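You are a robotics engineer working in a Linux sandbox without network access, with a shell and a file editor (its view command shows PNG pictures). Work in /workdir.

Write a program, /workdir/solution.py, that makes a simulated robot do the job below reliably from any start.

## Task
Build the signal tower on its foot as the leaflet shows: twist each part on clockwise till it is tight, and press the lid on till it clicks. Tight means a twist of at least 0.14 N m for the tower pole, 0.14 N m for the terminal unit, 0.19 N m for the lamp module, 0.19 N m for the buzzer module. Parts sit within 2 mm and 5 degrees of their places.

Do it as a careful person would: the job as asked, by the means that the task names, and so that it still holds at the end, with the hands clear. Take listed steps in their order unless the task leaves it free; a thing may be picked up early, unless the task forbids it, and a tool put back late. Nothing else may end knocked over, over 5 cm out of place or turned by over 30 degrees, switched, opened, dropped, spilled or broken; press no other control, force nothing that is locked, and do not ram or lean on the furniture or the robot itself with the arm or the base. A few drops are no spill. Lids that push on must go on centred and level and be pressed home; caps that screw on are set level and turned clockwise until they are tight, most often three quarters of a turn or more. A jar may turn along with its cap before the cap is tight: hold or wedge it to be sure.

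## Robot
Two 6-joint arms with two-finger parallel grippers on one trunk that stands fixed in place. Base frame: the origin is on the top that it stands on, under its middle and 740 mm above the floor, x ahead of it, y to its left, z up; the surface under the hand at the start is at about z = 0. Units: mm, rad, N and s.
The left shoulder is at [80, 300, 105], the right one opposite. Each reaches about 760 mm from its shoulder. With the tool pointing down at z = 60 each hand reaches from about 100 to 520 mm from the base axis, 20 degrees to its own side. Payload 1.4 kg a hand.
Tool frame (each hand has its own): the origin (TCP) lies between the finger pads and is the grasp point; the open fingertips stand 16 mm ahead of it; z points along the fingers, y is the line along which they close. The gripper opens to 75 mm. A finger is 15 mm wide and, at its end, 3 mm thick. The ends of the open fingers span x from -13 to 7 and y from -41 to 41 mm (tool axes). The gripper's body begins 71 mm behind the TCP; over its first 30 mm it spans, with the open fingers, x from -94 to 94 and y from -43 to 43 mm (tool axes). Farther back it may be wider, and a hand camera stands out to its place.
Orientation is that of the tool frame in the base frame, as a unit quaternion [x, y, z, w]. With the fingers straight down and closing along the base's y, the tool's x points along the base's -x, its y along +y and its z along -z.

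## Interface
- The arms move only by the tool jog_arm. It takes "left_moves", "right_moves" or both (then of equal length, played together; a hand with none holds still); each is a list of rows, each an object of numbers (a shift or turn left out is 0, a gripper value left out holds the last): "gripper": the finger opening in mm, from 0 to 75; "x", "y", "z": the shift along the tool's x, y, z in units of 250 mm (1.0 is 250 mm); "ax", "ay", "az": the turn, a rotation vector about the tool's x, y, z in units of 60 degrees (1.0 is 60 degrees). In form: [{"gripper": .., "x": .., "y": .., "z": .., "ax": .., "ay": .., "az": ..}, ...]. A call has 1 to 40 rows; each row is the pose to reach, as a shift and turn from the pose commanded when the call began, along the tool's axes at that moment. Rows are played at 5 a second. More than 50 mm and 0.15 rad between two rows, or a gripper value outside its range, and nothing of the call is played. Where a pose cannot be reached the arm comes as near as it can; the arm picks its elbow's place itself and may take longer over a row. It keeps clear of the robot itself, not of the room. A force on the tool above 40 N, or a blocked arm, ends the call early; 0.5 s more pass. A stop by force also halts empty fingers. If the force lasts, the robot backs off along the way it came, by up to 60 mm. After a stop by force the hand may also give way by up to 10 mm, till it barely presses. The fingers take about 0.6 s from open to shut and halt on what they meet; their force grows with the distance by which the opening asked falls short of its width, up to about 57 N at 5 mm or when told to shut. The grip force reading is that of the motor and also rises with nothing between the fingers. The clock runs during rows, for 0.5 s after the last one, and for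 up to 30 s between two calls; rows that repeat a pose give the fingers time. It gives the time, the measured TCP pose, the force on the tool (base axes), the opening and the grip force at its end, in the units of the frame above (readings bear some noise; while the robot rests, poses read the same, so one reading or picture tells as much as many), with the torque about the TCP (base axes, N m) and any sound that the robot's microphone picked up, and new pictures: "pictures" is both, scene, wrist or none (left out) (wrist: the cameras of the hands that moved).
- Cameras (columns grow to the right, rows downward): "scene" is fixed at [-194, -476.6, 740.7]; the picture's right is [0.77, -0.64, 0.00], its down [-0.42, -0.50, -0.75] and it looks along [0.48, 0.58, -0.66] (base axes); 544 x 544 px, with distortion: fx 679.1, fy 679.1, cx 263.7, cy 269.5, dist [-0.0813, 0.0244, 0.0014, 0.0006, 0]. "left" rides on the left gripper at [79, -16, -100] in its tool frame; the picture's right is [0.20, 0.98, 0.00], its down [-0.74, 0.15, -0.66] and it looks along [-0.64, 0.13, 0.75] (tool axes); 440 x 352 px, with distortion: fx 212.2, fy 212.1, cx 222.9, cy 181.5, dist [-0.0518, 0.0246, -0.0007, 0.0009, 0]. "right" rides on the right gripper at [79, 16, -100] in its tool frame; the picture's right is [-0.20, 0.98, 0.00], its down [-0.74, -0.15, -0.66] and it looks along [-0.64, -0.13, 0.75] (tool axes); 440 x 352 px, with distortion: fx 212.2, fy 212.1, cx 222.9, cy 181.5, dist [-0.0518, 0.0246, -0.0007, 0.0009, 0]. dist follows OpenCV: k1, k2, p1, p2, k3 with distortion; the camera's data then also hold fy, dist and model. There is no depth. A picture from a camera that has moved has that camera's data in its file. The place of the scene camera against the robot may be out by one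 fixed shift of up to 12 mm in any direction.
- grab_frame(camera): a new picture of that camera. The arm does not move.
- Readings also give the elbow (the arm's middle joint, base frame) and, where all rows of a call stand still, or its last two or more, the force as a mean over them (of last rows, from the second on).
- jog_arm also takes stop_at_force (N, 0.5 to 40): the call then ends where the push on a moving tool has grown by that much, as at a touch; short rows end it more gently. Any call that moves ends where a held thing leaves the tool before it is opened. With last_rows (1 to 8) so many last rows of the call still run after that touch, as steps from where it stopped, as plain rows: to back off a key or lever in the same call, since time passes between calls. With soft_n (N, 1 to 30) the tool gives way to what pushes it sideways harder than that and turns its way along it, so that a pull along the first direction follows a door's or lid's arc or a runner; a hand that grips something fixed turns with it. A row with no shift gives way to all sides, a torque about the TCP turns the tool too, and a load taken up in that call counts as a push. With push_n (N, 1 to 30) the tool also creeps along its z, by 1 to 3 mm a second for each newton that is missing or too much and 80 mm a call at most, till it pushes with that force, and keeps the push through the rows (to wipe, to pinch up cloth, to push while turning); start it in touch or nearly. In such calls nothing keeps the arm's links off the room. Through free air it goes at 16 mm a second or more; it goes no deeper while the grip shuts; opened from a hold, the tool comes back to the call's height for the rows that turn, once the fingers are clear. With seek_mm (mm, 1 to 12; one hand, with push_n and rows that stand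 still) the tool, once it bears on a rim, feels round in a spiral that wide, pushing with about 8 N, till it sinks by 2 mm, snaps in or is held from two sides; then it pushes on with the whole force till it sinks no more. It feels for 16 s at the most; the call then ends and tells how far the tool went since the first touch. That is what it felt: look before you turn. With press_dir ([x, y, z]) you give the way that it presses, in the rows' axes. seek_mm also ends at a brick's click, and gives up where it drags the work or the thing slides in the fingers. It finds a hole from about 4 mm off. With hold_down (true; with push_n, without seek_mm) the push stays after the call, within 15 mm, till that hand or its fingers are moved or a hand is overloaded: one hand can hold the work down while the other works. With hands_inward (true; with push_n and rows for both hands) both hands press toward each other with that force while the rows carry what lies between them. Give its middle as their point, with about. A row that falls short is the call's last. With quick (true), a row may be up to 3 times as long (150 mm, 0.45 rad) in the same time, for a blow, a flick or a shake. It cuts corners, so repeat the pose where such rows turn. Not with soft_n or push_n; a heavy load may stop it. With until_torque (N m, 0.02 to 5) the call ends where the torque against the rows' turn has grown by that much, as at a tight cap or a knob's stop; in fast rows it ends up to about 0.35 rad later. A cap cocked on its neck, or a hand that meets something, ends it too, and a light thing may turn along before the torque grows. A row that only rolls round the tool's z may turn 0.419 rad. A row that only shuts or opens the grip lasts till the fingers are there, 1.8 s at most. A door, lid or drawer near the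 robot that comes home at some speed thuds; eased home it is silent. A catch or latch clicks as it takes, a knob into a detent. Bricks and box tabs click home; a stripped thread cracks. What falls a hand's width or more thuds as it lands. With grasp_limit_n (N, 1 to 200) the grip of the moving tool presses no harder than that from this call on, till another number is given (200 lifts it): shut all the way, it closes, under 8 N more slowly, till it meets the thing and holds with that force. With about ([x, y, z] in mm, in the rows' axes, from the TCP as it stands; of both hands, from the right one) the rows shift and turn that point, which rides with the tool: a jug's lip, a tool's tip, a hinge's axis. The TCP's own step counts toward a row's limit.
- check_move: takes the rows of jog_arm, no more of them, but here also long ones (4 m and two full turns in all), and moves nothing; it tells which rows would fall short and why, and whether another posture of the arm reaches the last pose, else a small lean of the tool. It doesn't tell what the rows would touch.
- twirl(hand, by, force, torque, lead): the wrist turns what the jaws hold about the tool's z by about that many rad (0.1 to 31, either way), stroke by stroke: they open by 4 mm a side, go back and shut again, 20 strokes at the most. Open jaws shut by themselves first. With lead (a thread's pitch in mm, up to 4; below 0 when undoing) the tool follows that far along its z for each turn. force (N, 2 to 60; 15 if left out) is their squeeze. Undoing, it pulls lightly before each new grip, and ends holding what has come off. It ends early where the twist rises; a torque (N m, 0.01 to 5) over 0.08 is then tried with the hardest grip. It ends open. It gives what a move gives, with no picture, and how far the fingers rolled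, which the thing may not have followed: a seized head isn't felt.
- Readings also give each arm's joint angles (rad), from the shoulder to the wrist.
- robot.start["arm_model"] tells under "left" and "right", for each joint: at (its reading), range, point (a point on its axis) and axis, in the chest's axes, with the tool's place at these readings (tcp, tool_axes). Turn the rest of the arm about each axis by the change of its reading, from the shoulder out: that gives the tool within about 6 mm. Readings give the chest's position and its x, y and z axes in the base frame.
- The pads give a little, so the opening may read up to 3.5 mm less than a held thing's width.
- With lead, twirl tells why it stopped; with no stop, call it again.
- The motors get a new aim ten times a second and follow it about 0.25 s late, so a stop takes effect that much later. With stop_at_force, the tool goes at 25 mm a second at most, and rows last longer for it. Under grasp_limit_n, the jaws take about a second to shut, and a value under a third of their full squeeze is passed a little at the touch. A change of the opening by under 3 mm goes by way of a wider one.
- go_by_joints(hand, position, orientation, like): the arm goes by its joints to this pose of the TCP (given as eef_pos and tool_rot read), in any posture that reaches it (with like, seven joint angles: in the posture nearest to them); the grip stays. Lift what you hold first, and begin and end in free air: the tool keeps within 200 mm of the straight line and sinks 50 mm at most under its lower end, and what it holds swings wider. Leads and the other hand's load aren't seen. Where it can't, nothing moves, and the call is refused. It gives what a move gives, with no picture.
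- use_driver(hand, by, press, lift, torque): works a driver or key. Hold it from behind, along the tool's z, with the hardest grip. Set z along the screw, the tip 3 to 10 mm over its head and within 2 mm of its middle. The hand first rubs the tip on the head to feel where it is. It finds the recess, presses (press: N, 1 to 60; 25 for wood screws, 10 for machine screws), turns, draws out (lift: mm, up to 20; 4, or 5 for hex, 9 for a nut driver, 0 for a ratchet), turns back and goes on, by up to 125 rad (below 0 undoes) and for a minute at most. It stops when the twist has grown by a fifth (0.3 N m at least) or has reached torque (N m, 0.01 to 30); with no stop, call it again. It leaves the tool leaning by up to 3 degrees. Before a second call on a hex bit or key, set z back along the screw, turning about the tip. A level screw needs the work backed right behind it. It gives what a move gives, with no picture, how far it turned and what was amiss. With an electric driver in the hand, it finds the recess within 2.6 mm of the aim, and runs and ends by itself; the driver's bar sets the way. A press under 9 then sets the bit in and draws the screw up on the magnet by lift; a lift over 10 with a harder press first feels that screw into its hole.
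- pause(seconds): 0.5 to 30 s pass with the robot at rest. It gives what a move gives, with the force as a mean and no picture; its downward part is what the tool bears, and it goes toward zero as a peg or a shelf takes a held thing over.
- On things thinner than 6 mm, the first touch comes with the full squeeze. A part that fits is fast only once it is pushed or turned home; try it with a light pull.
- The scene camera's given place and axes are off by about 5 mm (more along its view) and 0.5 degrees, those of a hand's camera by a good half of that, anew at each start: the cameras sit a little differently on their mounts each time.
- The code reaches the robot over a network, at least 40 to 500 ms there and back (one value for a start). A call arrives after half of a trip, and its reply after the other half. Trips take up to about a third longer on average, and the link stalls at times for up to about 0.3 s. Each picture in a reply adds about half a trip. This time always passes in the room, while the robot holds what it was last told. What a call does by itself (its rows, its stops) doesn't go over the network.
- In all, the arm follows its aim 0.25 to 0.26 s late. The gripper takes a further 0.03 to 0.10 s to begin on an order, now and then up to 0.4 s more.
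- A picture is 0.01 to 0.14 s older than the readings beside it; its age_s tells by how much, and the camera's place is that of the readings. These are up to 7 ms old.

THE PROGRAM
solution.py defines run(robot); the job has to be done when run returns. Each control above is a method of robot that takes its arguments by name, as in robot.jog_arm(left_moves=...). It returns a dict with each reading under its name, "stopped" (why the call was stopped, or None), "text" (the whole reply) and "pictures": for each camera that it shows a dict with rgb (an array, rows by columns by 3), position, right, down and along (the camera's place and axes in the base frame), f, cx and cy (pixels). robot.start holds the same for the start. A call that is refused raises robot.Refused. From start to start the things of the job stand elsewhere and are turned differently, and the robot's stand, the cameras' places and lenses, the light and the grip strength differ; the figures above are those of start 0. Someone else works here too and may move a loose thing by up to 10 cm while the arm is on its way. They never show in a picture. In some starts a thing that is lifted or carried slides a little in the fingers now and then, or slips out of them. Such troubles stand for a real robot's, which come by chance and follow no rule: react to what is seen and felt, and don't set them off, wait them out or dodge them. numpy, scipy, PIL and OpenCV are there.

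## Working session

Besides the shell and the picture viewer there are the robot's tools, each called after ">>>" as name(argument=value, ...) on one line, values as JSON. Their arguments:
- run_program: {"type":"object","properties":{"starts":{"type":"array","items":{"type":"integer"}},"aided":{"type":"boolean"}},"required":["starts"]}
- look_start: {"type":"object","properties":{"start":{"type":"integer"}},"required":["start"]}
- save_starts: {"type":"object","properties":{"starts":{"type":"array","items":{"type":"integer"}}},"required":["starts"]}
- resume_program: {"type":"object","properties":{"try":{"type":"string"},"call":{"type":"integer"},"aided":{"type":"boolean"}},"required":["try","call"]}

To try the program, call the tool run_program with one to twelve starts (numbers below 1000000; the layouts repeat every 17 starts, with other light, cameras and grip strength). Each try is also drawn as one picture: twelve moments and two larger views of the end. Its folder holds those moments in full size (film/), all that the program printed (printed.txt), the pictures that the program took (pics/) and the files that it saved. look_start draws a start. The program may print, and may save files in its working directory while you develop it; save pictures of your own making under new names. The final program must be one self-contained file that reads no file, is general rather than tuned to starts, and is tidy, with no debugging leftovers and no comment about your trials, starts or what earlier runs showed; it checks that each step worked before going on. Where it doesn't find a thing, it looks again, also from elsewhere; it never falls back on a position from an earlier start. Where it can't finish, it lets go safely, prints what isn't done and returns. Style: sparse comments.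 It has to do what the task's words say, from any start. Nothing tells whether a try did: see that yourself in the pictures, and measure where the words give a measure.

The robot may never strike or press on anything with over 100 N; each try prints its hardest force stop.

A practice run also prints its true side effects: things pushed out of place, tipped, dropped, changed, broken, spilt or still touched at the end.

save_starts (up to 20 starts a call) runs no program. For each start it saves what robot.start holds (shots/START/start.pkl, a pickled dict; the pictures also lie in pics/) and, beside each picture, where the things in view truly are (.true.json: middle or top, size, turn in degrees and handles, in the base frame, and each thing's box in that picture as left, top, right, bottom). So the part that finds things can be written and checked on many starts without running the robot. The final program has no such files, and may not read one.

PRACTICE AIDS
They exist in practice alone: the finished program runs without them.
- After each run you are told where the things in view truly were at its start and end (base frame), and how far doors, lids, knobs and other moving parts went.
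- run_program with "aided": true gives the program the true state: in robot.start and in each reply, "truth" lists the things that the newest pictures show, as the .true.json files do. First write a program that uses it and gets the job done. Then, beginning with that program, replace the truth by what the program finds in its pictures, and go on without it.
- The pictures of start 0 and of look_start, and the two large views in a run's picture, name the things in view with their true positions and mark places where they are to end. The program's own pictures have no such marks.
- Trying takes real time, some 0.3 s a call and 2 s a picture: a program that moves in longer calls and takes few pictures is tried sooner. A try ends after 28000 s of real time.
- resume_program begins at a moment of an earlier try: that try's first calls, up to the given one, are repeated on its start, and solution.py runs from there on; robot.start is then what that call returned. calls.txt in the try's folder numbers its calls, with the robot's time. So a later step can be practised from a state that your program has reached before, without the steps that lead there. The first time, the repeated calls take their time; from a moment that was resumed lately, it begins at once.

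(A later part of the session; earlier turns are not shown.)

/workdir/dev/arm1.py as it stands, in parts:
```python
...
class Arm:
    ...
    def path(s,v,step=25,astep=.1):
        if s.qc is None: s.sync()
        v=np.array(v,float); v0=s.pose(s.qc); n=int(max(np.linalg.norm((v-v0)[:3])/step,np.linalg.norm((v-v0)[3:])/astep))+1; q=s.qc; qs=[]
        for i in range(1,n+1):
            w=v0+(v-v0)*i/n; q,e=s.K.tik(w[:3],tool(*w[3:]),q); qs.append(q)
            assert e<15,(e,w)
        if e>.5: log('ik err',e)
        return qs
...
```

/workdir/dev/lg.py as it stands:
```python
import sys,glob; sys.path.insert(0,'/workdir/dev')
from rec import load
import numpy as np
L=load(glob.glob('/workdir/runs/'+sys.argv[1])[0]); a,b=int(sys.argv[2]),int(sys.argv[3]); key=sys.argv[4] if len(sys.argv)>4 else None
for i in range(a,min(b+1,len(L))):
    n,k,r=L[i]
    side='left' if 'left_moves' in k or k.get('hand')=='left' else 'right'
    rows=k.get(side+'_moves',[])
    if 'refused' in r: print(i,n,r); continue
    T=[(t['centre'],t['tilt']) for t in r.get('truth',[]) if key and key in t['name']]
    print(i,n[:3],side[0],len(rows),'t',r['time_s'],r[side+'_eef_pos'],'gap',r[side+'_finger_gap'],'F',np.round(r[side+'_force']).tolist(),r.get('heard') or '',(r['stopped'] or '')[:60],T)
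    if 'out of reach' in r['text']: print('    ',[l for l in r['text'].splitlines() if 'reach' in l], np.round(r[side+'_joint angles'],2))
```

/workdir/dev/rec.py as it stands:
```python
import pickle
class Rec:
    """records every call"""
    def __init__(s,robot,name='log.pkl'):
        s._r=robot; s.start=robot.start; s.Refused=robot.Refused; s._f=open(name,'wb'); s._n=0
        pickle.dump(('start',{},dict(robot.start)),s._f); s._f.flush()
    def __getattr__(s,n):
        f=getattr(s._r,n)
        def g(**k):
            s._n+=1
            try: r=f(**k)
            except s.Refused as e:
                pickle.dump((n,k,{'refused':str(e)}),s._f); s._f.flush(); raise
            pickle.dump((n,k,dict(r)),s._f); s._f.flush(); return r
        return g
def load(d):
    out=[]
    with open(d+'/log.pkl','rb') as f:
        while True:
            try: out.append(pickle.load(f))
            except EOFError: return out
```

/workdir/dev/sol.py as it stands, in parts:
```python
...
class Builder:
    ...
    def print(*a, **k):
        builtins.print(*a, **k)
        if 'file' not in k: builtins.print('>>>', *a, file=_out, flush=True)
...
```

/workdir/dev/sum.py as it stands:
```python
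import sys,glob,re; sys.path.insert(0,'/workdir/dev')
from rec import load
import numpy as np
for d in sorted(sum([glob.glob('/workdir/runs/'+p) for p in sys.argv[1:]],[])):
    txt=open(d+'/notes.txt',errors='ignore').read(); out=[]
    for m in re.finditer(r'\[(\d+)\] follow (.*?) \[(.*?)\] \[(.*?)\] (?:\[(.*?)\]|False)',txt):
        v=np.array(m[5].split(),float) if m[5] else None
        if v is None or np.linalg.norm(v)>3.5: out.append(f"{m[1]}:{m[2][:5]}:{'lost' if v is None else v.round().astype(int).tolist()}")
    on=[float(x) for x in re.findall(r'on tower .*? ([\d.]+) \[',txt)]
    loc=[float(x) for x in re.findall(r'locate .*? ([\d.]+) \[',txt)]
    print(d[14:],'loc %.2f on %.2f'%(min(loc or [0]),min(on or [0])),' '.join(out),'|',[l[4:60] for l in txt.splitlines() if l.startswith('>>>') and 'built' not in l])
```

```bash
cd /workdir; python3 - <<'EOF'
import sys,glob,collections; sys.path.insert(0,'/workdir/dev')
from rec import load
c=collections.Counter(); T=[]
for d in sorted(glob.glob('runs/04[02]_*')):
    try: L=load(d)
    except Exception as e: print(d,e); continue
    for n,k,r in L[1:]:
        if r.get('heard'): c[str(r['heard'])[:80]]+=1
print(c)
EOF
grep -h -B1 "on tower" runs/042_*/notes.txt | grep -v "on tower" | grep -v '^--' | cut -c1-130 | head -40
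```

```text
Counter({'snap': 14, 'thud': 1})
[130] tower 0.89 [ 0.5 -0.8  0. ] [-0.2  0.1] [295.3 121.9   0. ]
[201] tower 0.74 [-0.9 -0.3  0.2] [-0.1  0. ] [295.3 121.8   0. ]
[242] tower 0.57 [-0.2  0.1 -0.5] [-0.1 -0.2] [295.  121.5   0. ]
[276] tower 0.64 [-0.  -0.4  1. ] [-0.2 -0. ] [295.1 121.4   0. ]
[332] tower 0.65 [-0.6  0.2  0.2] [ 0.  -0.1] [295.2 121.4   0. ]
[366] tower 0.59 [-0.7 -0.3  0.7] [-0.2 -0.1] [295.1 121.4   0. ]
[394] tower 0.54 [ 0.3 -0.9  0.1] [ 0.1 -0.1] [295.2 121.6   0. ]
[149] tower 0.91 [-0.6 -0.4  0. ] [-0. -0.] [313.8 116.5   0. ]
[222] tower 0.73 [ 0.7 -0.4 -0. ] [-0.1 -0. ] [314.  116.6   0. ]
[263] tower 0.76 [-0.8 -0.3 -0.3] [-0.1 -0. ] [313.9 116.6   0. ]
[309] tower 0.71 [ 0.4 -0.2 -1.1] [-0.1 -0. ] [313.8 116.6   0. ]
[343] tower 0.7 [-0.9  0.6 -0.1] [-0.2 -0.1] [313.8 116.5   0. ]
[382] tower 0.66 [-0.6  0.2  0.5] [-0.1 -0. ] [313.8 116.5   0. ]
[416] tower 0.68 [-0.5 -0.7  0.1] [-0.  -0.1] [313.8 116.4   0. ]
[108] tower 0.8 [-0.2 -0.2 -0.4] [ 0. -0.] [300.1  20.4   0. ]
[190] tower 0.75 [-0.9  0.1  0.3] [-0.2  0.2] [300.3  20.4   0. ]
[235] tower 0.68 [-0.3  1.2 -0.7] [-0.3 -0.1] [300.1  20.1   0. ]
[270] tower 0.71 [ 0.8  1.4 -0.3] [0.2 0. ] [299.9  20.    0. ]
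[305] tower 0.66 [-0.7  1.6  0.2] [-0.1  0.1] [299.9  20.    0. ]
[337] tower 0.61 [-0.   0.5  0.1] [-0.1  0.1] [299.8  19.7   0. ]
[372] tower 0.62 [ 0.2  0.8 -0.1] [0. 0.] [300.1  19.8   0. ]
[121] tower 0.76 [-0.7  0.4  0.5] [ 0. -0.] [304.1 123.5   0. ]
[203] tower 0.65 [-0.6  0.5  0.4] [-0.   0.2] [304.3 123.4   0. ]
[249] tower 0.65 [ 0.3  0.  -0.1] [-0.2 -0.2] [304.  122.9   0. ]
[285] tower 0.66 [0.  0.3 0.2] [-0.1  0. ] [303.9 122.7   0. ]
[321] tower 0.52 [-0.2  0.6  1.3] [-0. -0.] [303.7 122.6   0. ]
[360] tower 0.56 [-0.7  0.2  1.3] [-0.1 -0. ] [303.4 122.6   0. ]
[394] tower 0.61 [ 1.2 -1.3  0.5] [ 0.1 -0.1] [303.5 122.6   0. ]
```

```bash
cd /workdir; ls shots | tr '\n' ' '; ls shots/1; ls shots/1/pics; python3 - <<'EOF'
import json,glob,cv2,numpy as np,os
tiles=[]
for s in range(17):
    fs=glob.glob(f'shots/{s}/pics/*scene.true.json')
    if not fs: continue
    T=json.load(open(fs[0])); T=T if isinstance(T,list) else T.get('things',T)
    im=cv2.imread(fs[0].replace('.true.json','.png'))
    L=[t for t in T if t['name']=='leaflet']
    if not L: continue
    t=min(L,key=lambda t:abs(t['centre'][1]-100) if 'centre' in t else 0)
    b=[int(v) for v in t['box']]
    tiles.append(cv2.resize(im[max(b[1],0):b[3],max(b[0],0):b[2]],(320,270),interpolation=cv2.INTER_CUBIC))
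print(len(tiles))
while len(tiles)%5: tiles.append(tiles[0]*0)
if os.path.exists('dev/v.png'): os.remove('dev/v.png')
cv2.imwrite('dev/v.png',np.vstack([np.hstack(tiles[i:i+5]) for i in range(0,len(tiles),5)]))
EOF
```

```text
0 1 10 1003 11 12 13 14 15 16 17 2 2005 28 3 3001 34 4 45 5 51 6 7 8 9 pics
start.pkl
000_left.json
000_left.png
000_left.true.json
000_right.json
000_right.png
000_right.true.json
000_scene.json
000_scene.png
000_scene.true.json
17
```

View /workdir/dev/v.png

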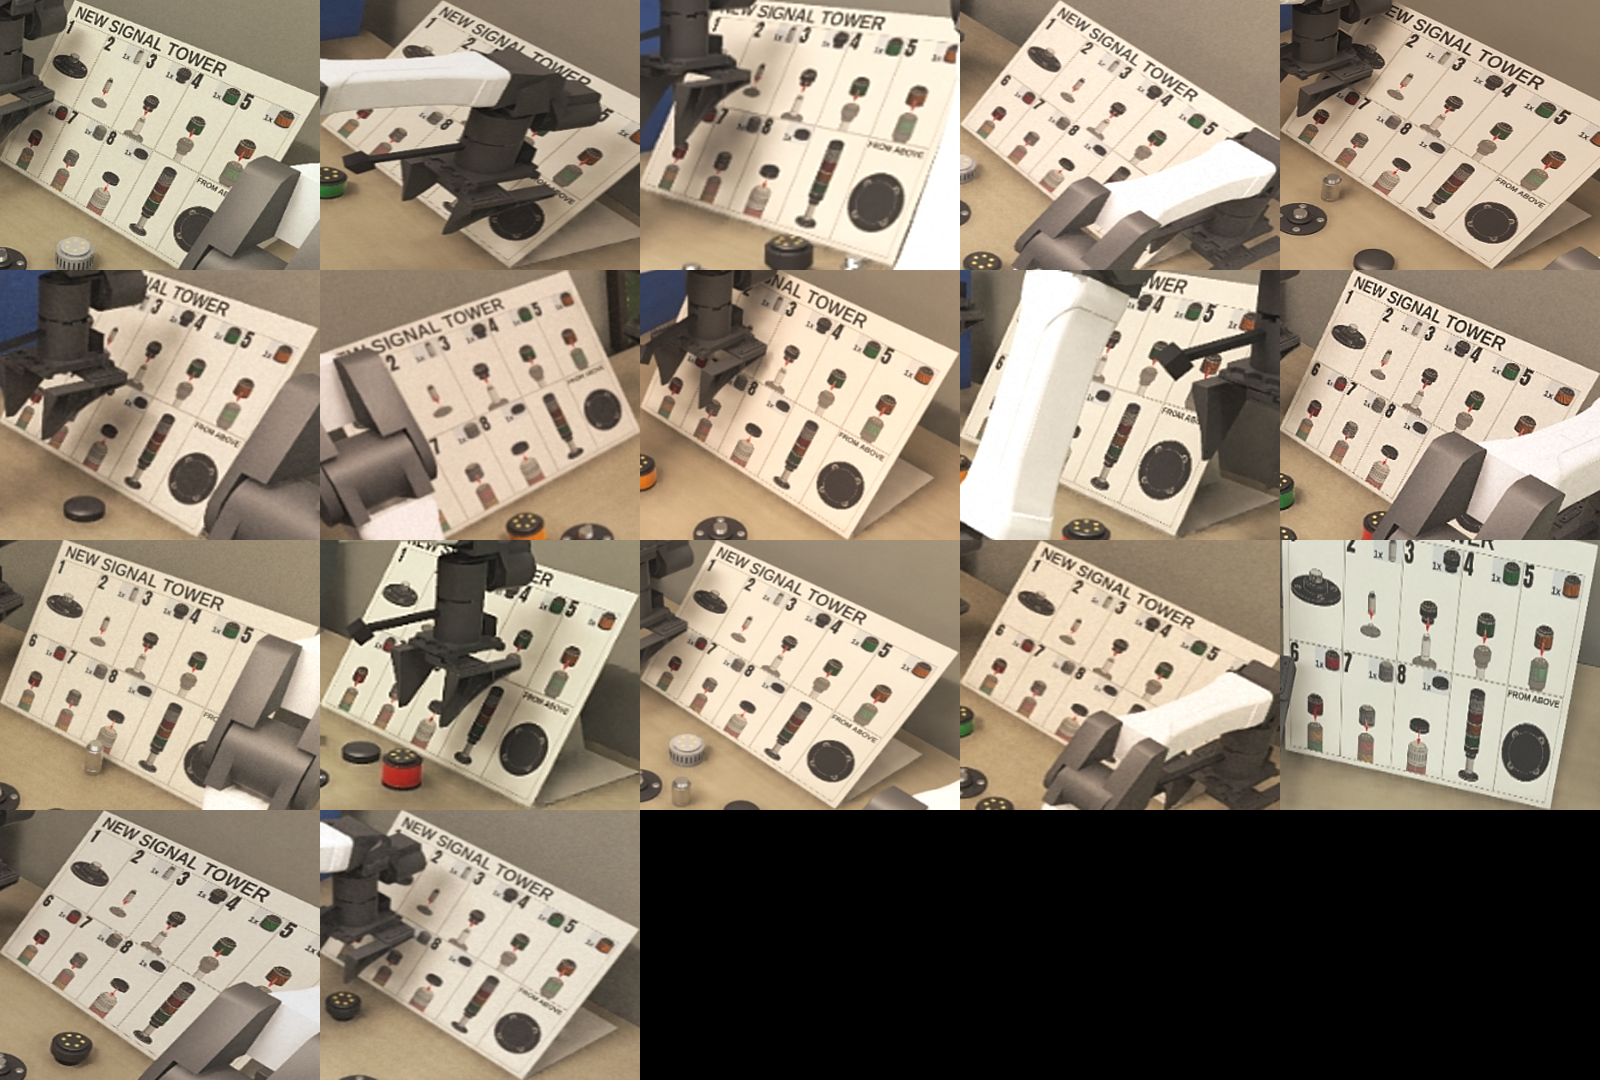

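>>> run_program(starts=[52,53,54,55,56,57,58,59,60,61,62,63], aided=true)

```text
start 52: the program ran to its end; ended at 843 s after 400 calls; force stops 0; side effects: none; picture: runs/043_start52/film.png
truly, at the start (base frame, mm): tower pole middle [295.0, 113.0, 30.0], turned 90.0 degrees; terminal unit middle [399.0, 113.0, 21.0], turned -137.0 degrees; lamp module middle [381.0, -103.0, 21.0], turned 7.0 degrees; lamp module middle [307.0, 273.0, 21.0], turned -107.0 degrees; lamp module middle [176.0, -68.0, 21.0], turned 80.0 degrees; buzzer module middle [296.0, 17.0, 21.0], turned -41.0 degrees; tower lid middle [278.0, -200.0, 8.0], turned 53.0 degrees; ring binder middle [530.0, 420.0, 159.0], turned -90.0 degrees; leaflet middle [569.0, -128.0, 133.0], turned -86.0 degrees; small maze ring middle [456.0, -511.0, 9.0], turned -30.0 degrees; clear cover middle [295.0, -630.0, 22.0], turned -70.0 degrees; cover rest middle [295.0, -630.0, 6.0], turned -90.0 degrees; brass nut middle [445.0, -650.0, 8.0], turned -90.0 degrees
truly, at the end (base frame, mm): terminal unit middle [300.0, -80.0, 85.0], turned -50.0 degrees; lamp module middle [300.0, -80.0, 122.0], turned 57.0 degrees; lamp module middle [300.0, -80.0, 158.0], turned 166.0 degrees; lamp module middle [300.0, -80.0, 194.0], turned 46.0 degrees; buzzer module middle [300.0, -80.0, 230.0], turned -93.0 degrees; tower lid middle [300.0, -80.0, 254.0], turned 53.0 degrees; clear cover middle [295.0, -630.0, 22.0], turned -70.0 degrees; cover rest middle [295.0, -630.0, 6.0], turned -90.0 degrees; small maze ring middle [456.0, -511.0, 9.0], turned -30.0 degrees; ring binder middle [530.0, 420.0, 159.0], turned -90.0 degrees; brass nut middle [445.0, -650.0, 8.0], turned -90.0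 degrees; leaflet middle [569.0, -128.0, 133.0], turned -86.0 degrees
The tower is built.

start 53: the program ran to its end; ended at 794 s after 379 calls; force stops 0; side effects: none; picture: runs/043_start53/film.png
truly, at the start (base frame, mm): tower pole middle [363.0, -34.0, 30.0], turned 38.0 degrees; terminal unit middle [386.0, 69.0, 21.0], turned -154.0 degrees; lamp module middle [386.0, -150.0, 21.0], turned 62.0 degrees; lamp module middle [399.0, 399.0, 21.0], turned 96.0 degrees; lamp module middle [197.0, 101.0, 21.0], turned 58.0 degrees; buzzer module middle [322.0, 296.0, 21.0], turned -48.0 degrees; tower lid middle [245.0, 14.0, 8.0], turned -13.0 degrees; small maze ring middle [456.0, -311.0, 9.0], turned -30.0 degrees; leaflet middle [573.0, 220.0, 133.0], turned -89.0 degrees; brass nut middle [445.0, -450.0, 8.0], turned -90.0 degrees; clear cover middle [295.0, -430.0, 22.0], turned -70.0 degrees; cover rest middle [295.0, -430.0, 6.0], turned -90.0 degrees; ring binder middle [530.0, 620.0, 159.0], turned -90.0 degrees; leaflet middle [591.0, -680.0, 133.0], turned -90.0 degrees
truly, at the end (base frame, mm): tower pole middle [300.0, 120.0, 44.0], turned 151.0 degrees; terminal unit middle [300.0, 120.0, 85.0], turned -1.0 degrees; lamp module middle [300.0, 120.0, 122.0], turned 69.0 degrees; lamp module middle [300.0, 120.0, 158.0], turned 12.0 degrees; lamp module middle [300.0, 120.0, 194.0], turned 8.0 degrees; buzzer module middle [300.0, 120.0, 230.0], turned -139.0 degrees; tower lid middle [300.0, 120.0, 254.0], turned 6.0 degrees; clear cover middle [295.0, -430.0, 22.0], turned -70.0 degrees; cover rest middle [295.0, -430.0, 6.0], turned -90.0 degrees; small maze ring middle [456.0, -311.0, 9.0], turned -30.0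 degrees; brass nut middle [445.0, -450.0, 8.0], turned -90.0 degrees; leaflet middle [573.0, 220.0, 133.0], turned -89.0 degrees; ring binder middle [530.0, 620.0, 159.0], turned -90.0 degrees
The tower is built.

start 54: the program ran to its end; ended at 879 s after 432 calls; force stops 0; side effects: none; picture: runs/043_start54/film.png
truly, at the start (base frame, mm): tower pole middle [191.0, -192.0, 30.0], turned 122.0 degrees; terminal unit middle [184.0, 54.0, 21.0], turned 99.0 degrees; lamp module middle [255.0, -115.0, 21.0], turned 100.0 degrees; lamp module middle [295.0, 291.0, 21.0], turned 135.0 degrees; lamp module middle [120.0, -72.0, 21.0], turned -46.0 degrees; buzzer module middle [372.0, 84.0, 21.0], turned -136.0 degrees; tower lid middle [256.0, 144.0, 8.0], turned -108.0 degrees; small maze ring middle [456.0, -411.0, 9.0], turned -30.0 degrees; ring binder middle [530.0, 520.0, 159.0], turned -90.0 degrees; clear cover middle [295.0, -530.0, 22.0], turned -70.0 degrees; cover rest middle [295.0, -530.0, 6.0], turned -90.0 degrees; brass nut middle [445.0, -550.0, 8.0], turned -90.0 degrees; leaflet middle [537.0, -30.0, 133.0], turned -95.0 degrees
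truly, at the end (base frame, mm): tower pole middle [300.0, 20.0, 44.0], turned -73.0 degrees; terminal unit middle [300.0, 20.0, 85.0], turned 173.0 degrees; lamp module middle [300.0, 20.0, 122.0], turned 75.0 degrees; lamp module middle [300.0, 20.0, 158.0], turned 42.0 degrees; lamp module middle [300.0, 20.0, 194.0], turned -48.0 degrees; buzzer module middle [300.0, 20.0, 230.0], turned -145.0 degrees; tower lid middle [300.0, 20.0, 254.0], turned -123.0 degrees; clear cover middle [295.0, -530.0, 22.0], turned -70.0 degrees; cover rest middle [295.0, -530.0, 6.0], turned -90.0 degrees; small maze ring middle [456.0, -411.0, 9.0], turned -30.0 degrees; brass nut middle [445.0, -550.0, 8.0], turned -90.0 degrees; ring binder middle [530.0, 520.0, 159.0], turned -90.0 degrees
terminal unit: it is not where it was
The tower is built.

start 55: the program ran to its end; ended at 812 s after 379 calls; force stops 0; side effects: none; picture: runs/043_start55/film.png
truly, at the start (base frame, mm): tower pole middle [364.0, 139.0, 30.0], turned 175.0 degrees; terminal unit middle [191.0, 201.0, 21.0], turned -37.0 degrees; lamp module middle [254.0, -162.0, 21.0], turned 96.0 degrees; lamp module middle [402.0, 421.0, 21.0], turned -147.0 degrees; lamp module middle [152.0, 42.0, 21.0], turned 82.0 degrees; buzzer module middle [313.0, 279.0, 21.0], turned -17.0 degrees; tower lid middle [319.0, -10.0, 8.0], turned 120.0 degrees; small maze ring middle [456.0, -311.0, 9.0], turned -30.0 degrees; brass nut middle [445.0, -450.0, 8.0], turned -90.0 degrees; clear cover middle [295.0, -430.0, 22.0], turned -70.0 degrees; cover rest middle [295.0, -430.0, 6.0], turned -90.0 degrees; leaflet middle [516.0, 113.0, 133.0], turned -87.0 degrees; ring binder middle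 [530.0, 620.0, 159.0], turned -90.0 degrees; leaflet middle [591.0, -680.0, 133.0], turned -90.0 degrees
truly, at the end (base frame, mm): tower pole middle [300.0, 120.0, 44.0], turned -134.0 degrees; terminal unit middle [300.0, 120.0, 85.0], turned 20.0 degrees; lamp module middle [300.0, 120.0, 122.0], turned 105.0 degrees; lamp module middle [300.0, 120.0, 158.0], turned 126.0 degrees; lamp module middle [300.0, 120.0, 194.0], turned 24.0 degrees; buzzer module middle [300.0, 120.0, 230.0], turned -112.0 degrees; tower lid middle [300.0, 120.0, 254.0], turned 137.0 degrees; clear cover middle [295.0, -430.0, 22.0], turned -70.0 degrees; cover rest middle [295.0, -430.0, 6.0], turned -90.0 degrees; brass nut middle [445.0, -450.0, 8.0], turned -90.0 degrees; small maze ring middle [456.0, -311.0, 9.0], turned -30.0 degrees; leaflet middle [516.0, 113.0, 133.0], turned -87.0 degrees; ring binder middle [530.0, 620.0, 159.0], turned -90.0 degrees
lid: it is not where it was
The tower is built.

start 56: the program ran to its end; ended at 683 s after 336 calls; force stops 0; side effects: none; picture: runs/043_start56/film.png
truly, at the start (base frame, mm): tower pole middle [181.0, -69.0, 30.0], turned -115.0 degrees; terminal unit middle [221.0, 58.0, 21.0], turned -106.0 degrees; lamp module middle [303.0, -70.0, 21.0], turned 169.0 degrees; lamp module middle [190.0, 284.0, 21.0], turned -102.0 degrees; lamp module middle [350.0, 34.0, 21.0], turned 43.0 degrees; buzzer module middle [299.0, 300.0, 21.0], turned -63.0 degrees; tower lid middle [426.0, 221.0, 8.0], turned -38.0 degrees; small maze ring middle [456.0, -261.0, 9.0], turned -30.0 degrees; brass nut middle [445.0, -400.0, 8.0], turned -90.0 degrees; clear cover middle [295.0, -380.0, 22.0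], turned -70.0 degrees; cover rest middle [295.0, -380.0, 6.0], turned -90.0 degrees; leaflet middle [587.0, 303.0, 133.0], turned -90.0 degrees; leaflet middle [591.0, -630.0, 133.0], turned -90.0 degrees; ring binder middle [530.0, 670.0, 159.0], turned -90.0 degrees
truly, at the end (base frame, mm): tower pole middle [300.0, 170.0, 44.0], turned 47.0 degrees; terminal unit middle [300.0, 170.0, 85.0], turned 39.0 degrees; lamp module middle [300.0, 170.0, 122.0], turned 166.0 degrees; lamp module middle [300.0, 170.0, 158.0], turned 151.0 degrees; lamp module middle [300.0, 170.0, 194.0], turned 8.0 degrees; buzzer module middle [300.0, 170.0, 230.0], turned -105.0 degrees; tower lid middle [300.0, 170.0, 254.0], turned -54.0 degrees; clear cover middle [295.0, -380.0, 22.0], turned -70.0 degrees; cover rest middle [295.0, -380.0, 6.0], turned -90.0 degrees; brass nut middle [445.0, -400.0, 8.0], turned -90.0 degrees; small maze ring middle [456.0, -261.0, 9.0], turned -30.0 degrees; leaflet middle [587.0, 303.0, 133.0], turned -90.0 degrees
The tower is built.

start 57: the program ran to its end; ended at 734 s after 367 calls; force stops 0; side effects: none; picture: runs/043_start57/film.png
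truly, at the start (base frame, mm): tower pole middle [210.0, 176.0, 30.0], turned 45.0 degrees; terminal unit middle [187.0, -38.0, 21.0], turned -28.0 degrees; lamp module middle [289.0, -190.0, 21.0], turned -85.0 degrees; lamp module middle [355.0, 76.0, 21.0], turned -76.0 degrees; lamp module middle [138.0, -184.0, 21.0], turned 28.0 degrees; buzzer module middle [201.0, 85.0, 21.0], turned 19.0 degrees; tower lid middle [370.0, -215.0, 8.0], turned -98.0 degrees; small maze ring middle [456.0, -411.0, 9.0], turned -30.0 degrees; ring binder middle [530.0, 520.0, 159.0], turned -90.0 degrees; clear cover middle [295.0, -530.0, 22.0], turned -70.0 degrees; cover rest middle [295.0, -530.0, 6.0], turned -90.0 degrees; brass nut middle [445.0, -550.0, 8.0], turned -90.0 degrees; leaflet middle [539.0, -9.0, 133.0], turned -89.0 degrees
truly, at the end (base frame, mm): terminal unit middle [300.0, 20.0, 85.0], turned 101.0 degrees; lamp module middle [300.0, 20.0, 122.0], turned -92.0 degrees; lamp module middle [300.0, 20.0, 158.0], turned 106.0 degrees; lamp module middle [300.0, 20.0, 194.0], turned 82.0 degrees; tower lid middle [300.0, 20.0, 254.0], turned -59.0 degrees; clear cover middle [295.0, -530.0, 22.0], turned -70.0 degrees; cover rest middle [295.0, -530.0, 6.0], turned -90.0 degrees; small maze ring middle [456.0, -411.0, 9.0], turned -30.0 degrees; brass nut middle [445.0, -550.0, 8.0], turned -90.0 degrees; ring binder middle [530.0, 520.0, 159.0], turned -90.0 degrees
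The tower is built.

start 58: the program ran to its end; ended at 725 s after 384 calls; force stops 0; side effects: none; picture: runs/043_start58/film.png
truly, at the start (base frame, mm): tower pole middle [420.0, -118.0, 30.0], turned 174.0 degrees; terminal unit middle [127.0, 148.0, 21.0], turned -41.0 degrees; lamp module middle [353.0, -83.0, 21.0], turned 7.0 degrees; lamp module middle [297.0, 283.0, 21.0], turned 129.0 degrees; lamp module middle [178.0, -146.0, 21.0], turned 45.0 degrees; buzzer module middle [249.0, 28.0, 21.0], turned 67.0 degrees; tower lid middle [210.0, 126.0, 8.0], turned 88.0 degrees; small maze ring middle [456.0, -311.0, 9.0], turned -30.0 degrees; leaflet middle [510.0, 206.0, 133.0], turned -90.0 degrees; brass nut middle [445.0, -450.0, 8.0], turned -90.0 degrees; clear cover middle [295.0, -430.0, 22.0], turned -70.0 degrees; cover rest middle [295.0, -430.0, 6.0], turned -90.0 degrees; ring binder middle [530.0, 620.0, 159.0], turned -90.0 degrees; leaflet middle [591.0, -680.0, 133.0], turned -90.0 degrees
truly, at the end (base frame, mm): terminal unit middle [300.0, 120.0, 85.0], turned 72.0 degrees; lamp module middle [300.0, 120.0, 122.0], turned -22.0 degrees; lamp module middle [300.0, 120.0, 158.0], turned 55.0 degrees; lamp module middle [300.0, 120.0, 194.0], turned 46.0 degrees; buzzer module middle [300.0, 120.0, 230.0], turned -1.0 degrees; tower lid middle [300.0, 120.0, 254.0], turned 103.0 degrees; clear cover middle [295.0, -430.0, 22.0], turned -70.0 degrees; cover rest middle [295.0, -430.0, 6.0], turned -90.0 degrees; small maze ring middle [456.0, -311.0, 9.0], turned -30.0 degrees; brass nut middle [445.0, -450.0, 8.0], turned -90.0 degrees; leaflet middle [510.0, 206.0, 133.0], turned -90.0 degrees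; ring binder middle [530.0, 620.0, 159.0], turned -90.0 degrees
green lamp: the tower is not to be seen
The tower is built.

start 59: the program ran to its end; ended at 715 s after 363 calls; force stops 0; side effects: none; picture: runs/043_start59/film.png
truly, at the start (base frame, mm): tower pole middle [146.0, -43.0, 30.0], turned -86.0 degrees; terminal unit middle [330.0, 218.0, 21.0], turned 45.0 degrees; lamp module middle [235.0, -336.0, 21.0], turned -1.0 degrees; lamp module middle [307.0, 57.0, 21.0], turned -26.0 degrees; lamp module middle [302.0, -188.0, 21.0], turned -13.0 degrees; buzzer module middle [23.0, 104.0, 21.0], turned -36.0 degrees; tower lid middle [207.0, -137.0, 8.0], turned 108.0 degrees; ring binder middle [480.0, 470.0, 159.0], turned -90.0 degrees; small maze ring middle [406.0, -461.0, 9.0], turned -30.0 degrees; leaflet middle [522.0, 1.0, 133.0], turned -91.0 degrees; brass nut middle [395.0, -600.0, 8.0], turned -90.0 degrees; clear cover middle [245.0, -580.0, 22.0], turned -70.0 degrees; cover rest middle [245.0, -580.0, 6.0], turned -90.0 degrees
truly, at the end (base frame, mm): tower pole middle [250.0, -30.0, 44.0], turned 12.0 degrees; terminal unit middle [250.0, -30.0, 85.0], turned 81.0 degrees; lamp module middle [250.0, -30.0, 122.0], turned 74.0 degrees; lamp module middle [250.0, -30.0, 158.0], turned -60.0 degrees; lamp module middle [250.0, -30.0, 194.0], turned -26.0 degrees; buzzer module middle [250.0, -30.0, 230.0], turned -60.0 degrees; tower lid middle [250.0, -30.0, 254.0], turned 92.0 degrees; clear cover middle [245.0, -580.0, 22.0], turned -70.0 degrees; cover rest middle [245.0, -580.0, 6.0], turned -90.0 degrees; small maze ring middle [406.0, -461.0, 9.0], turned -30.0 degrees; ring binder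 middle [480.0, 470.0, 159.0], turned -90.0 degrees; brass nut middle [395.0, -600.0, 8.0], turned -90.0 degrees
The tower is built.

start 60: the program ran to its end; ended at 836 s after 410 calls; force stops 0; side effects: none; picture: runs/043_start60/film.png
truly, at the start (base frame, mm): tower pole middle [194.0, 66.0, 30.0], turned 78.0 degrees; terminal unit middle [332.0, 281.0, 21.0], turned 12.0 degrees; lamp module middle [361.0, 134.0, 21.0], turned 136.0 degrees; lamp module middle [292.0, 39.0, 21.0], turned -173.0 degrees; lamp module middle [417.0, -21.0, 21.0], turned 50.0 degrees; buzzer module middle [216.0, 319.0, 21.0], turned -18.0 degrees; tower lid middle [412.0, -106.0, 8.0], turned 68.0 degrees; small maze ring middle [456.0, -311.0, 9.0], turned -30.0 degrees; brass nut middle [445.0, -450.0, 8.0], turned -90.0 degrees; clear cover middle [295.0, -430.0, 22.0], turned -70.0 degrees; cover rest middle [295.0, -430.0, 6.0], turned -90.0 degrees; leaflet middle [575.0, 70.0, 133.0], turned -88.0 degrees; ring binder middle [530.0, 620.0, 159.0], turned -90.0 degrees; leaflet middle [591.0, -680.0, 133.0], turned -90.0 degrees
truly, at the end (base frame, mm): tower pole middle [300.0, 120.0, 44.0], turned -141.0 degrees; terminal unit middle [300.0, 120.0, 85.0], turned 46.0 degrees; lamp module middle [300.0, 120.0, 122.0], turned -7.0 degrees; lamp module middle [300.0, 120.0, 158.0], turned -171.0 degrees; lamp module middle [300.0, 120.0, 194.0], turned 33.0 degrees; buzzer module middle [300.0, 120.0, 230.0], turned -165.0 degrees; tower lid middle [300.0, 120.0, 254.0], turned 98.0 degrees; clear cover middle [295.0, -430.0, 22.0], turned -70.0 degrees; cover rest middle [295.0, -430.0, 6.0], turned -90.0 degrees; small maze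 ring middle [456.0, -311.0, 9.0], turned -30.0 degrees; brass nut middle [445.0, -450.0, 8.0], turned -90.0 degrees; ring binder middle [530.0, 620.0, 159.0], turned -90.0 degrees
amber lamp: it is not where it was
The tower is built.

start 61: the program ran to its end; ended at 776 s after 365 calls; force stops 0; side effects: none; picture: runs/043_start61/film.png
truly, at the start (base frame, mm): tower pole middle [394.0, 7.0, 30.0], turned 96.0 degrees; terminal unit middle [50.0, 99.0, 21.0], turned 82.0 degrees; lamp module middle [249.0, -44.0, 21.0], turned 174.0 degrees; lamp module middle [166.0, -3.0, 21.0], turned 13.0 degrees; lamp module middle [220.0, -145.0, 21.0], turned 150.0 degrees; buzzer module middle [270.0, 153.0, 21.0], turned 157.0 degrees; tower lid middle [255.0, -282.0, 8.0], turned -173.0 degrees; small maze ring middle [406.0, -361.0, 9.0], turned -30.0 degrees; brass nut middle [395.0, -500.0, 8.0], turned -90.0 degrees; clear cover middle [245.0, -480.0, 22.0], turned -70.0 degrees; cover rest middle [245.0, -480.0, 6.0], turned -90.0 degrees; ring binder middle [480.0, 570.0, 159.0], turned -90.0 degrees; leaflet middle [525.0, 19.0, 133.0], turned -91.0 degrees
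truly, at the end (base frame, mm): tower pole middle [250.0, 70.0, 44.0], turned 121.0 degrees; terminal unit middle [250.0, 70.0, 85.0], turned -42.0 degrees; lamp module middle [250.0, 70.0, 122.0], turned 144.0 degrees; lamp module middle [250.0, 70.0, 158.0], turned -30.0 degrees; lamp module middle [250.0, 70.0, 194.0], turned 132.0 degrees; buzzer module middle [250.0, 70.0, 230.0], turned 138.0 degrees; tower lid middle [250.0, 70.0, 254.0], turned -76.0 degrees; clear cover middle [245.0, -480.0, 22.0], turned -70.0 degrees; cover rest middle [245.0, -480.0, 6.0], turned -90.0 degrees; small maze ring middle [406.0, -361.0, 9.0], turned -30.0 degrees; brass nut middle [395.0, -500.0, 8.0], turned -90.0 degrees
terminal unit: it is not where it was
The tower is built.

start 62: the program ran to its end; ended at 717 s after 358 calls; force stops 0; side effects: none; picture: runs/043_start62/film.png
truly, at the start (base frame, mm): tower pole middle [185.0, -382.0, 30.0], turned -65.0 degrees; terminal unit middle [96.0, 3.0, 21.0], turned -155.0 degrees; lamp module middle [366.0, -81.0, 21.0], turned -137.0 degrees; lamp module middle [397.0, -261.0, 21.0], turned 137.0 degrees; buzzer module middle [195.0, -182.0, 21.0], turned 137.0 degrees; tower lid middle [407.0, -166.0, 8.0], turned -67.0 degrees; leaflet middle [567.0, -199.0, 133.0], turned -90.0 degrees; ring binder middle [530.0, 320.0, 159.0], turned -90.0 degrees; small maze ring middle [456.0, -611.0, 9.0], turned -30.0 degrees
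truly, at the end (base frame, mm): tower pole middle [300.0, -180.0, 44.0], turned 154.0 degrees; terminal unit middle [300.0, -180.0, 85.0], turned 7.0 degrees; lamp module middle [300.0, -180.0, 122.0], turned -172.0 degrees; lamp module middle [300.0, -180.0, 158.0], turned -90.0 degrees; lamp module middle [300.0, -180.0, 194.0], turned 125.0 degrees; buzzer module middle [300.0, -180.0, 230.0], turned 123.0 degrees; tower lid middle [300.0, -180.0, 254.0], turned 21.0 degrees; ring binder middle [530.0, 320.0, 159.0], turned -90.0 degrees; small maze ring middle [456.0, -611.0, 9.0], turned -30.0 degrees; leaflet middle [567.0, -199.0, 133.0], turned -90.0 degrees; clear cover middle [295.0, -730.0, 22.0], turned -70.0 degrees; cover rest middle [295.0, -730.0, 6.0], turned -90.0 degrees
The tower is built.

start 63: the program ran to its end; ended at 717 s after 348 calls; force stops 0; side effects: none; picture: runs/043_start63/film.png
truly, at the start (base frame, mm): tower pole middle [326.0, 55.0, 30.0], turned 169.0 degrees; terminal unit middle [269.0, 1.0, 21.0], turned -92.0 degrees; lamp module middle [422.0, -160.0, 21.0], turned -55.0 degrees; lamp module middle [314.0, 345.0, 21.0], turned -124.0 degrees; lamp module middle [281.0, -108.0, 21.0], turned -172.0 degrees; buzzer module middle [397.0, 126.0, 21.0], turned 138.0 degrees; tower lid middle [368.0, -19.0, 8.0], turned -24.0 degrees; small maze ring middle [456.0, -311.0, 9.0], turned -30.0 degrees; brass nut middle [445.0, -450.0, 8.0], turned -90.0 degrees; clear cover middle [295.0, -430.0, 22.0], turned -70.0 degrees; cover rest middle [295.0, -430.0, 6.0], turned -90.0 degrees; leaflet middle [569.0, 120.0, 133.0], turned -90.0 degrees; ring binder middle [530.0, 620.0, 159.0],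 turned -90.0 degrees; leaflet middle [591.0, -680.0, 133.0], turned -90.0 degrees
truly, at the end (base frame, mm): tower pole middle [300.0, 120.0, 44.0], turned -85.0 degrees; terminal unit middle [300.0, 120.0, 85.0], turned 38.0 degrees; lamp module middle [300.0, 120.0, 122.0], turned -49.0 degrees; lamp module middle [300.0, 120.0, 158.0], turned 156.0 degrees; lamp module middle [300.0, 120.0, 194.0], turned 177.0 degrees; buzzer module middle [300.0, 120.0, 230.0], turned 131.0 degrees; tower lid middle [300.0, 120.0, 254.0], turned -9.0 degrees; clear cover middle [295.0, -430.0, 22.0], turned -70.0 degrees; cover rest middle [295.0, -430.0, 6.0], turned -90.0 degrees; small maze ring middle [456.0, -311.0, 9.0], turned -30.0 degrees; brass nut middle [445.0, -450.0, 8.0], turned -90.0 degrees; ring binder middle [530.0, 620.0, 159.0], turned -90.0 degrees; leaflet middle [569.0, 120.0, 133.0], turned -90.0 degrees
The tower is built.
```

```bash
cd /workdir; python3 dev/sum.py '043_*'; grep -B8 -A3 ">>> green" runs/043_start58/notes.txt | cut -c1-200; for r in runs/043_*; do echo -n "$(grep -c offset $r/notes.txt) "; done; echo; cat dev/fits.py | head -40
```

```text
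043_start52 loc 0.53 on 0.69  | []
043_start53 loc 0.45 on 0.60  | []
043_start54 loc 0.29 on 0.56  | ['terminal unit: it is not where it was']
043_start55 loc 0.38 on 0.64  | ['lid: it is not where it was']
043_start56 loc 0.28 on 0.54  | []
043_start57 loc 0.35 on 0.60 53:pole:[0, 1, -15] 188:green:[0, 0, -7] 228:amber:[0, 0, -10] | []
043_start58 loc 0.35 on 0.53  | ['green lamp: the tower is not to be seen']
043_start59 loc 0.49 on 0.64  | []
043_start60 loc 0.42 on 0.65 350:buzze:[-8, 0, 0] | ['amber lamp: it is not where it was']
043_start61 loc 0.39 on 0.55  | ['terminal unit: it is not where it was']
043_start62 loc 0.48 on 0.65  | []
043_start63 loc 0.34 on 0.60  | []
[211] follow green lamp [0.69 0.63] [ 0.6  0.5 -0.6] [ 0.  -0.  -0.1] [-0.1 -0.1 -0. ] 48.8
[211] tower 0.65 [ 0.1 -1.   0.3] [0.2 0.2] [301.4 120.8   0. ]
[211] offset [0.4 0.8 2.6] [-0.3 -0.3] | true [300.0, 120.0, 124.0] yaw 67.0 tilt 0
[213] stroke False T 0.07 F [-2.7, -3.0, 5.1] 0.35 48.8 | true [300.0, 120.0, 123.0] yaw 47.0 tilt 0
[214] stroke False T 0.13 F [-1.2, -1.4, 4.9] 1.1 48.8 | true [300.0, 120.0, 122.0] yaw 5.0 tilt 0
[215] stroke False T 0.25 F [-7.6, 2.4, 2.5] 1.45 48.8 | true [300.0, 120.0, 122.0] yaw -15.0 tilt 0
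[216] stroke True T 0.15 F [-0.2, 0.2, 0.3] 1.6 48.8 | true [300.0, 120.0, 122.0] yaw -23.0 tilt 0
[218]   step T 0.79 F [-5.1, -1.9, 3.1] 1.64 48.8 | true [300.0, 120.0, 122.0] yaw -23.0 tilt 0
>>> green lamp: the tower is not to be seen
[224] route 0 27.8 0.2 [43.5 43.6] 2.2 2.2
[226] tower 0.73 [ 0.5  0.3 -0.9] [-0.1 -0. ] [301.5 120.8   0. ]
[234] stroke True T -0.26 F [-1.4, 3.6, -0.8] 0.05 48.8 | true [300.0, 120.0, 122.0] yaw -22.0 tilt 0
30 33 36 32 29 29 34 30 28 29 31 29 
import sys,glob,pickle; sys.path.insert(0,'/workdir/dev')
import sol; from sol import *; from mont import mont
def fits(pat,kind=None):
    for d in sorted(glob.glob('/workdir/runs/'+pat+'/fits.pkl')):
      with open(d,'rb') as f:
        while True:
            try: k,n,name,pd,T,known,tr,TT=pickle.load(f)
            except EOFError: break
            if kind and k!=kind: continue
            p=Picture.__new__(Picture); p.__dict__=pd; a=Arm.__new__(Arm); a.__dict__=pd['arm']; p.arm=a; p.image=p.lens['rgb'].astype(np.float32)
            yield dict(kind=k,n=n,name=name,p=p,known={n:Thing(*t) for n,t in known.items()},truth=tr,TT=TT,run=d.split('/')[-2],**{n:t and Thing(*t) for n,t in T.items()})
def draw(p,things,sc=2,crop=None,cols=((0,255,255),(255,0,255),(255,255,0))):
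    im=cv2.resize(p.lens['rgb'][:,:,::-1],None,fx=sc,fy=sc,interpolation=cv2.INTER_CUBIC)
    for t,c in zip(things,list(cols)+[(0,255,0)]*10):
        if t is None: continue
        for u in p.project(p.edges(t)[0]): cv2.circle(im,tuple(((u+.5)*sc-.5).round().astype(int)),1 if sc>2 else 0,c,-1)
    if crop: im=im[int(crop[0]*sc):int(crop[1]*sc),int(crop[2]*sc):int(crop[3]*sc)]
    return im[::-1,::-1].copy()
if __name__=='__main__':
    want=list(map(int,sys.argv[3:])); F=[f for f in fits(sys.argv[1],sys.argv[2]) if f['n'] in want]
    if sys.argv[2]=='follow': mont([draw(f['p'],[f['after'],None,f['known']['foot']],2.2,(20,260,130,310)) for f in F],4,'/workdir/dev/v.png',1,[f['n'] for f in F])
    else: mont([draw(f['p'],list(f['known'].values()),1.25) for f in F],3,'/workdir/dev/v.png',1,[f['n'] for f in F])
```

```bash
cd /workdir; rm -f dev/v.png; python3 dev/fits.py 043_start58 look 211 220 221 226 237 238 239; grep -A8 "^\[234\]" runs/043_start58/notes.txt | cut -c1-160; python3 dev/lg.py 043_start58 213 238 green 2>&1 | cut -c1-190 | head -30
```

```text
[234] stroke True T -0.26 F [-1.4, 3.6, -0.8] 0.05 48.8 | true [300.0, 120.0, 122.0] yaw -22.0 tilt 0
[236]   step T 0.75 F [2.1, -5.1, 5.3] 0.09 48.8 | true [300.0, 120.0, 122.0] yaw -23.0 tilt 0
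[239] tower 0.68 [ 0.2 -0.9  0.1] [-0.  -0.2] [301.5 120.8   0. ]
[239] on tower green lamp 0.74 [0.3 0.4 1.3] | true [300.0, 120.0, 122.0] yaw -22.0 tilt 0
[240] plan amber lamp 1.4 left [0.7  0.52 0.1 ] [ 0.91  0.38 -1.66] None
[240] route 0.15 9.7 0.0 [ 9.7 19.9] 2.0 1.8
[242] locate amber lamp 0.64 [0.7 0.1 2. ] [-0.01  0.   -0.  ] 1.0 | true [297.0, 283.0, 21.0] yaw 129.0 tilt 0
[244] locate amber lamp 0.7 [ 0.9 -1.   0.4] [-0. -0. -0.] -0.1 | true [297.0, 283.0, 21.0] yaw 129.0 tilt 0
[248] follow amber lamp [0.7  0.61] [-1.3 -0.2  0.4] [ 1.   0.5 -0.4] [ 0.6  0.1 -0. ] 48.8
213 jog l 5 t 464.2 [300.1, 115.8, 124.9] gap 48.8 F [-3.0, -3.0, 5.0]   []
214 jog l 9 t 466.6 [299.8, 115.2, 127.7] gap 48.8 F [-1.0, -1.0, 5.0]   []
215 jog l 16 t 470.4 [299.9, 115.9, 127.0] gap 48.8 F [-8.0, 2.0, 2.0]   []
216 jog l 18 t 473.7 [299.3, 115.0, 127.2] gap 48.8 F [-0.0, 0.0, 0.0]  stopped in row 10 (left hand): the torque grew by the amount []
217 go_ l 0 t 474.5 [299.3, 115.0, 127.2] gap 48.8 F [-1.0, 0.0, 0.0]   []
218 jog l 3 t 475.9 [299.7, 115.8, 126.6] gap 48.8 F [-5.0, -2.0, 3.0]   []
219 jog l 1 t 476.6 [299.7, 115.6, 127.1] gap 48.8 F [-1.0, -1.0, 1.0]   []
220 jog l 3 t 478.0 [299.6, 115.5, 127.1] gap 71.8 F [-0.0, -1.0, -0.0]   []
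221 jog l 1 t 478.7 [299.6, 115.5, 127.1] gap 71.8 F [0.0, -1.0, 0.0]   []
222 jog l 1 t 479.5 [299.9, 115.7, 127.3] gap 71.8 F [0.0, -1.0, -0.0]   []
223 jog l 3 t 480.7 [299.9, 115.7, 127.3] gap 71.8 F [-0.0, -0.0, 1.0]   []
224 jog l 5 t 482.2 [292.2, 130.6, 164.7] gap 71.8 F [-0.0, -2.0, -3.0]   []
225 jog l 20 t 486.9 [296.0, 115.6, 162.1] gap 71.8 F [-2.0, 4.0, -4.0]   []
226 jog l 1 t 487.6 [296.2, 116.1, 162.5] gap 71.8 F [-2.0, 5.0, -3.0]   []
227 jog l 1 t 488.5 [296.0, 116.5, 162.5] gap 71.8 F [-0.0, 0.0, -1.0]   []
228 jog l 3 t 489.7 [296.1, 116.6, 162.5] gap 71.8 F [1.0, 0.0, -0.0]   []
229 jog l 13 t 492.9 [298.9, 114.2, 124.3] gap 71.8 F [-0.0, -2.0, 1.0]   []
230 jog l 2 t 493.8 [298.5, 113.8, 123.8] gap 71.8 F [2.0, -3.0, 2.0]   []
231 jog l 2 t 494.8 [297.5, 114.7, 122.0] gap 71.8 F [3.0, -2.0, 2.0]   []
232 jog l 3 t 497.5 [297.5, 114.3, 120.9] gap 49.1 F [2.0, -2.0, 0.0]   []
233 jog l 3 t 498.7 [297.5, 114.2, 120.9] gap 48.8 F [2.0, -2.0, 0.0]   []
234 jog l 5 t 499.8 [298.9, 115.0, 120.5] gap 48.8 F [-1.0, 4.0, -1.0]  stopped in row 3 (left hand): the torque grew by the amount  []
235 go_ l 0 t 500.6 [299.3, 115.4, 120.7] gap 48.8 F [0.0, -2.0, 0.0]   []
236 jog l 3 t 501.7 [298.8, 115.4, 120.8] gap 48.8 F [2.0, -5.0, 5.0]   []
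237 jog l 1 t 502.5 [299.0, 115.5, 120.8] gap 48.8 F [1.0, -2.0, 2.0]   []
238 jog l 3 t 503.8 [299.3, 115.6, 120.7] gap 71.8 F [0.0, 0.0, -0.0]   []
```

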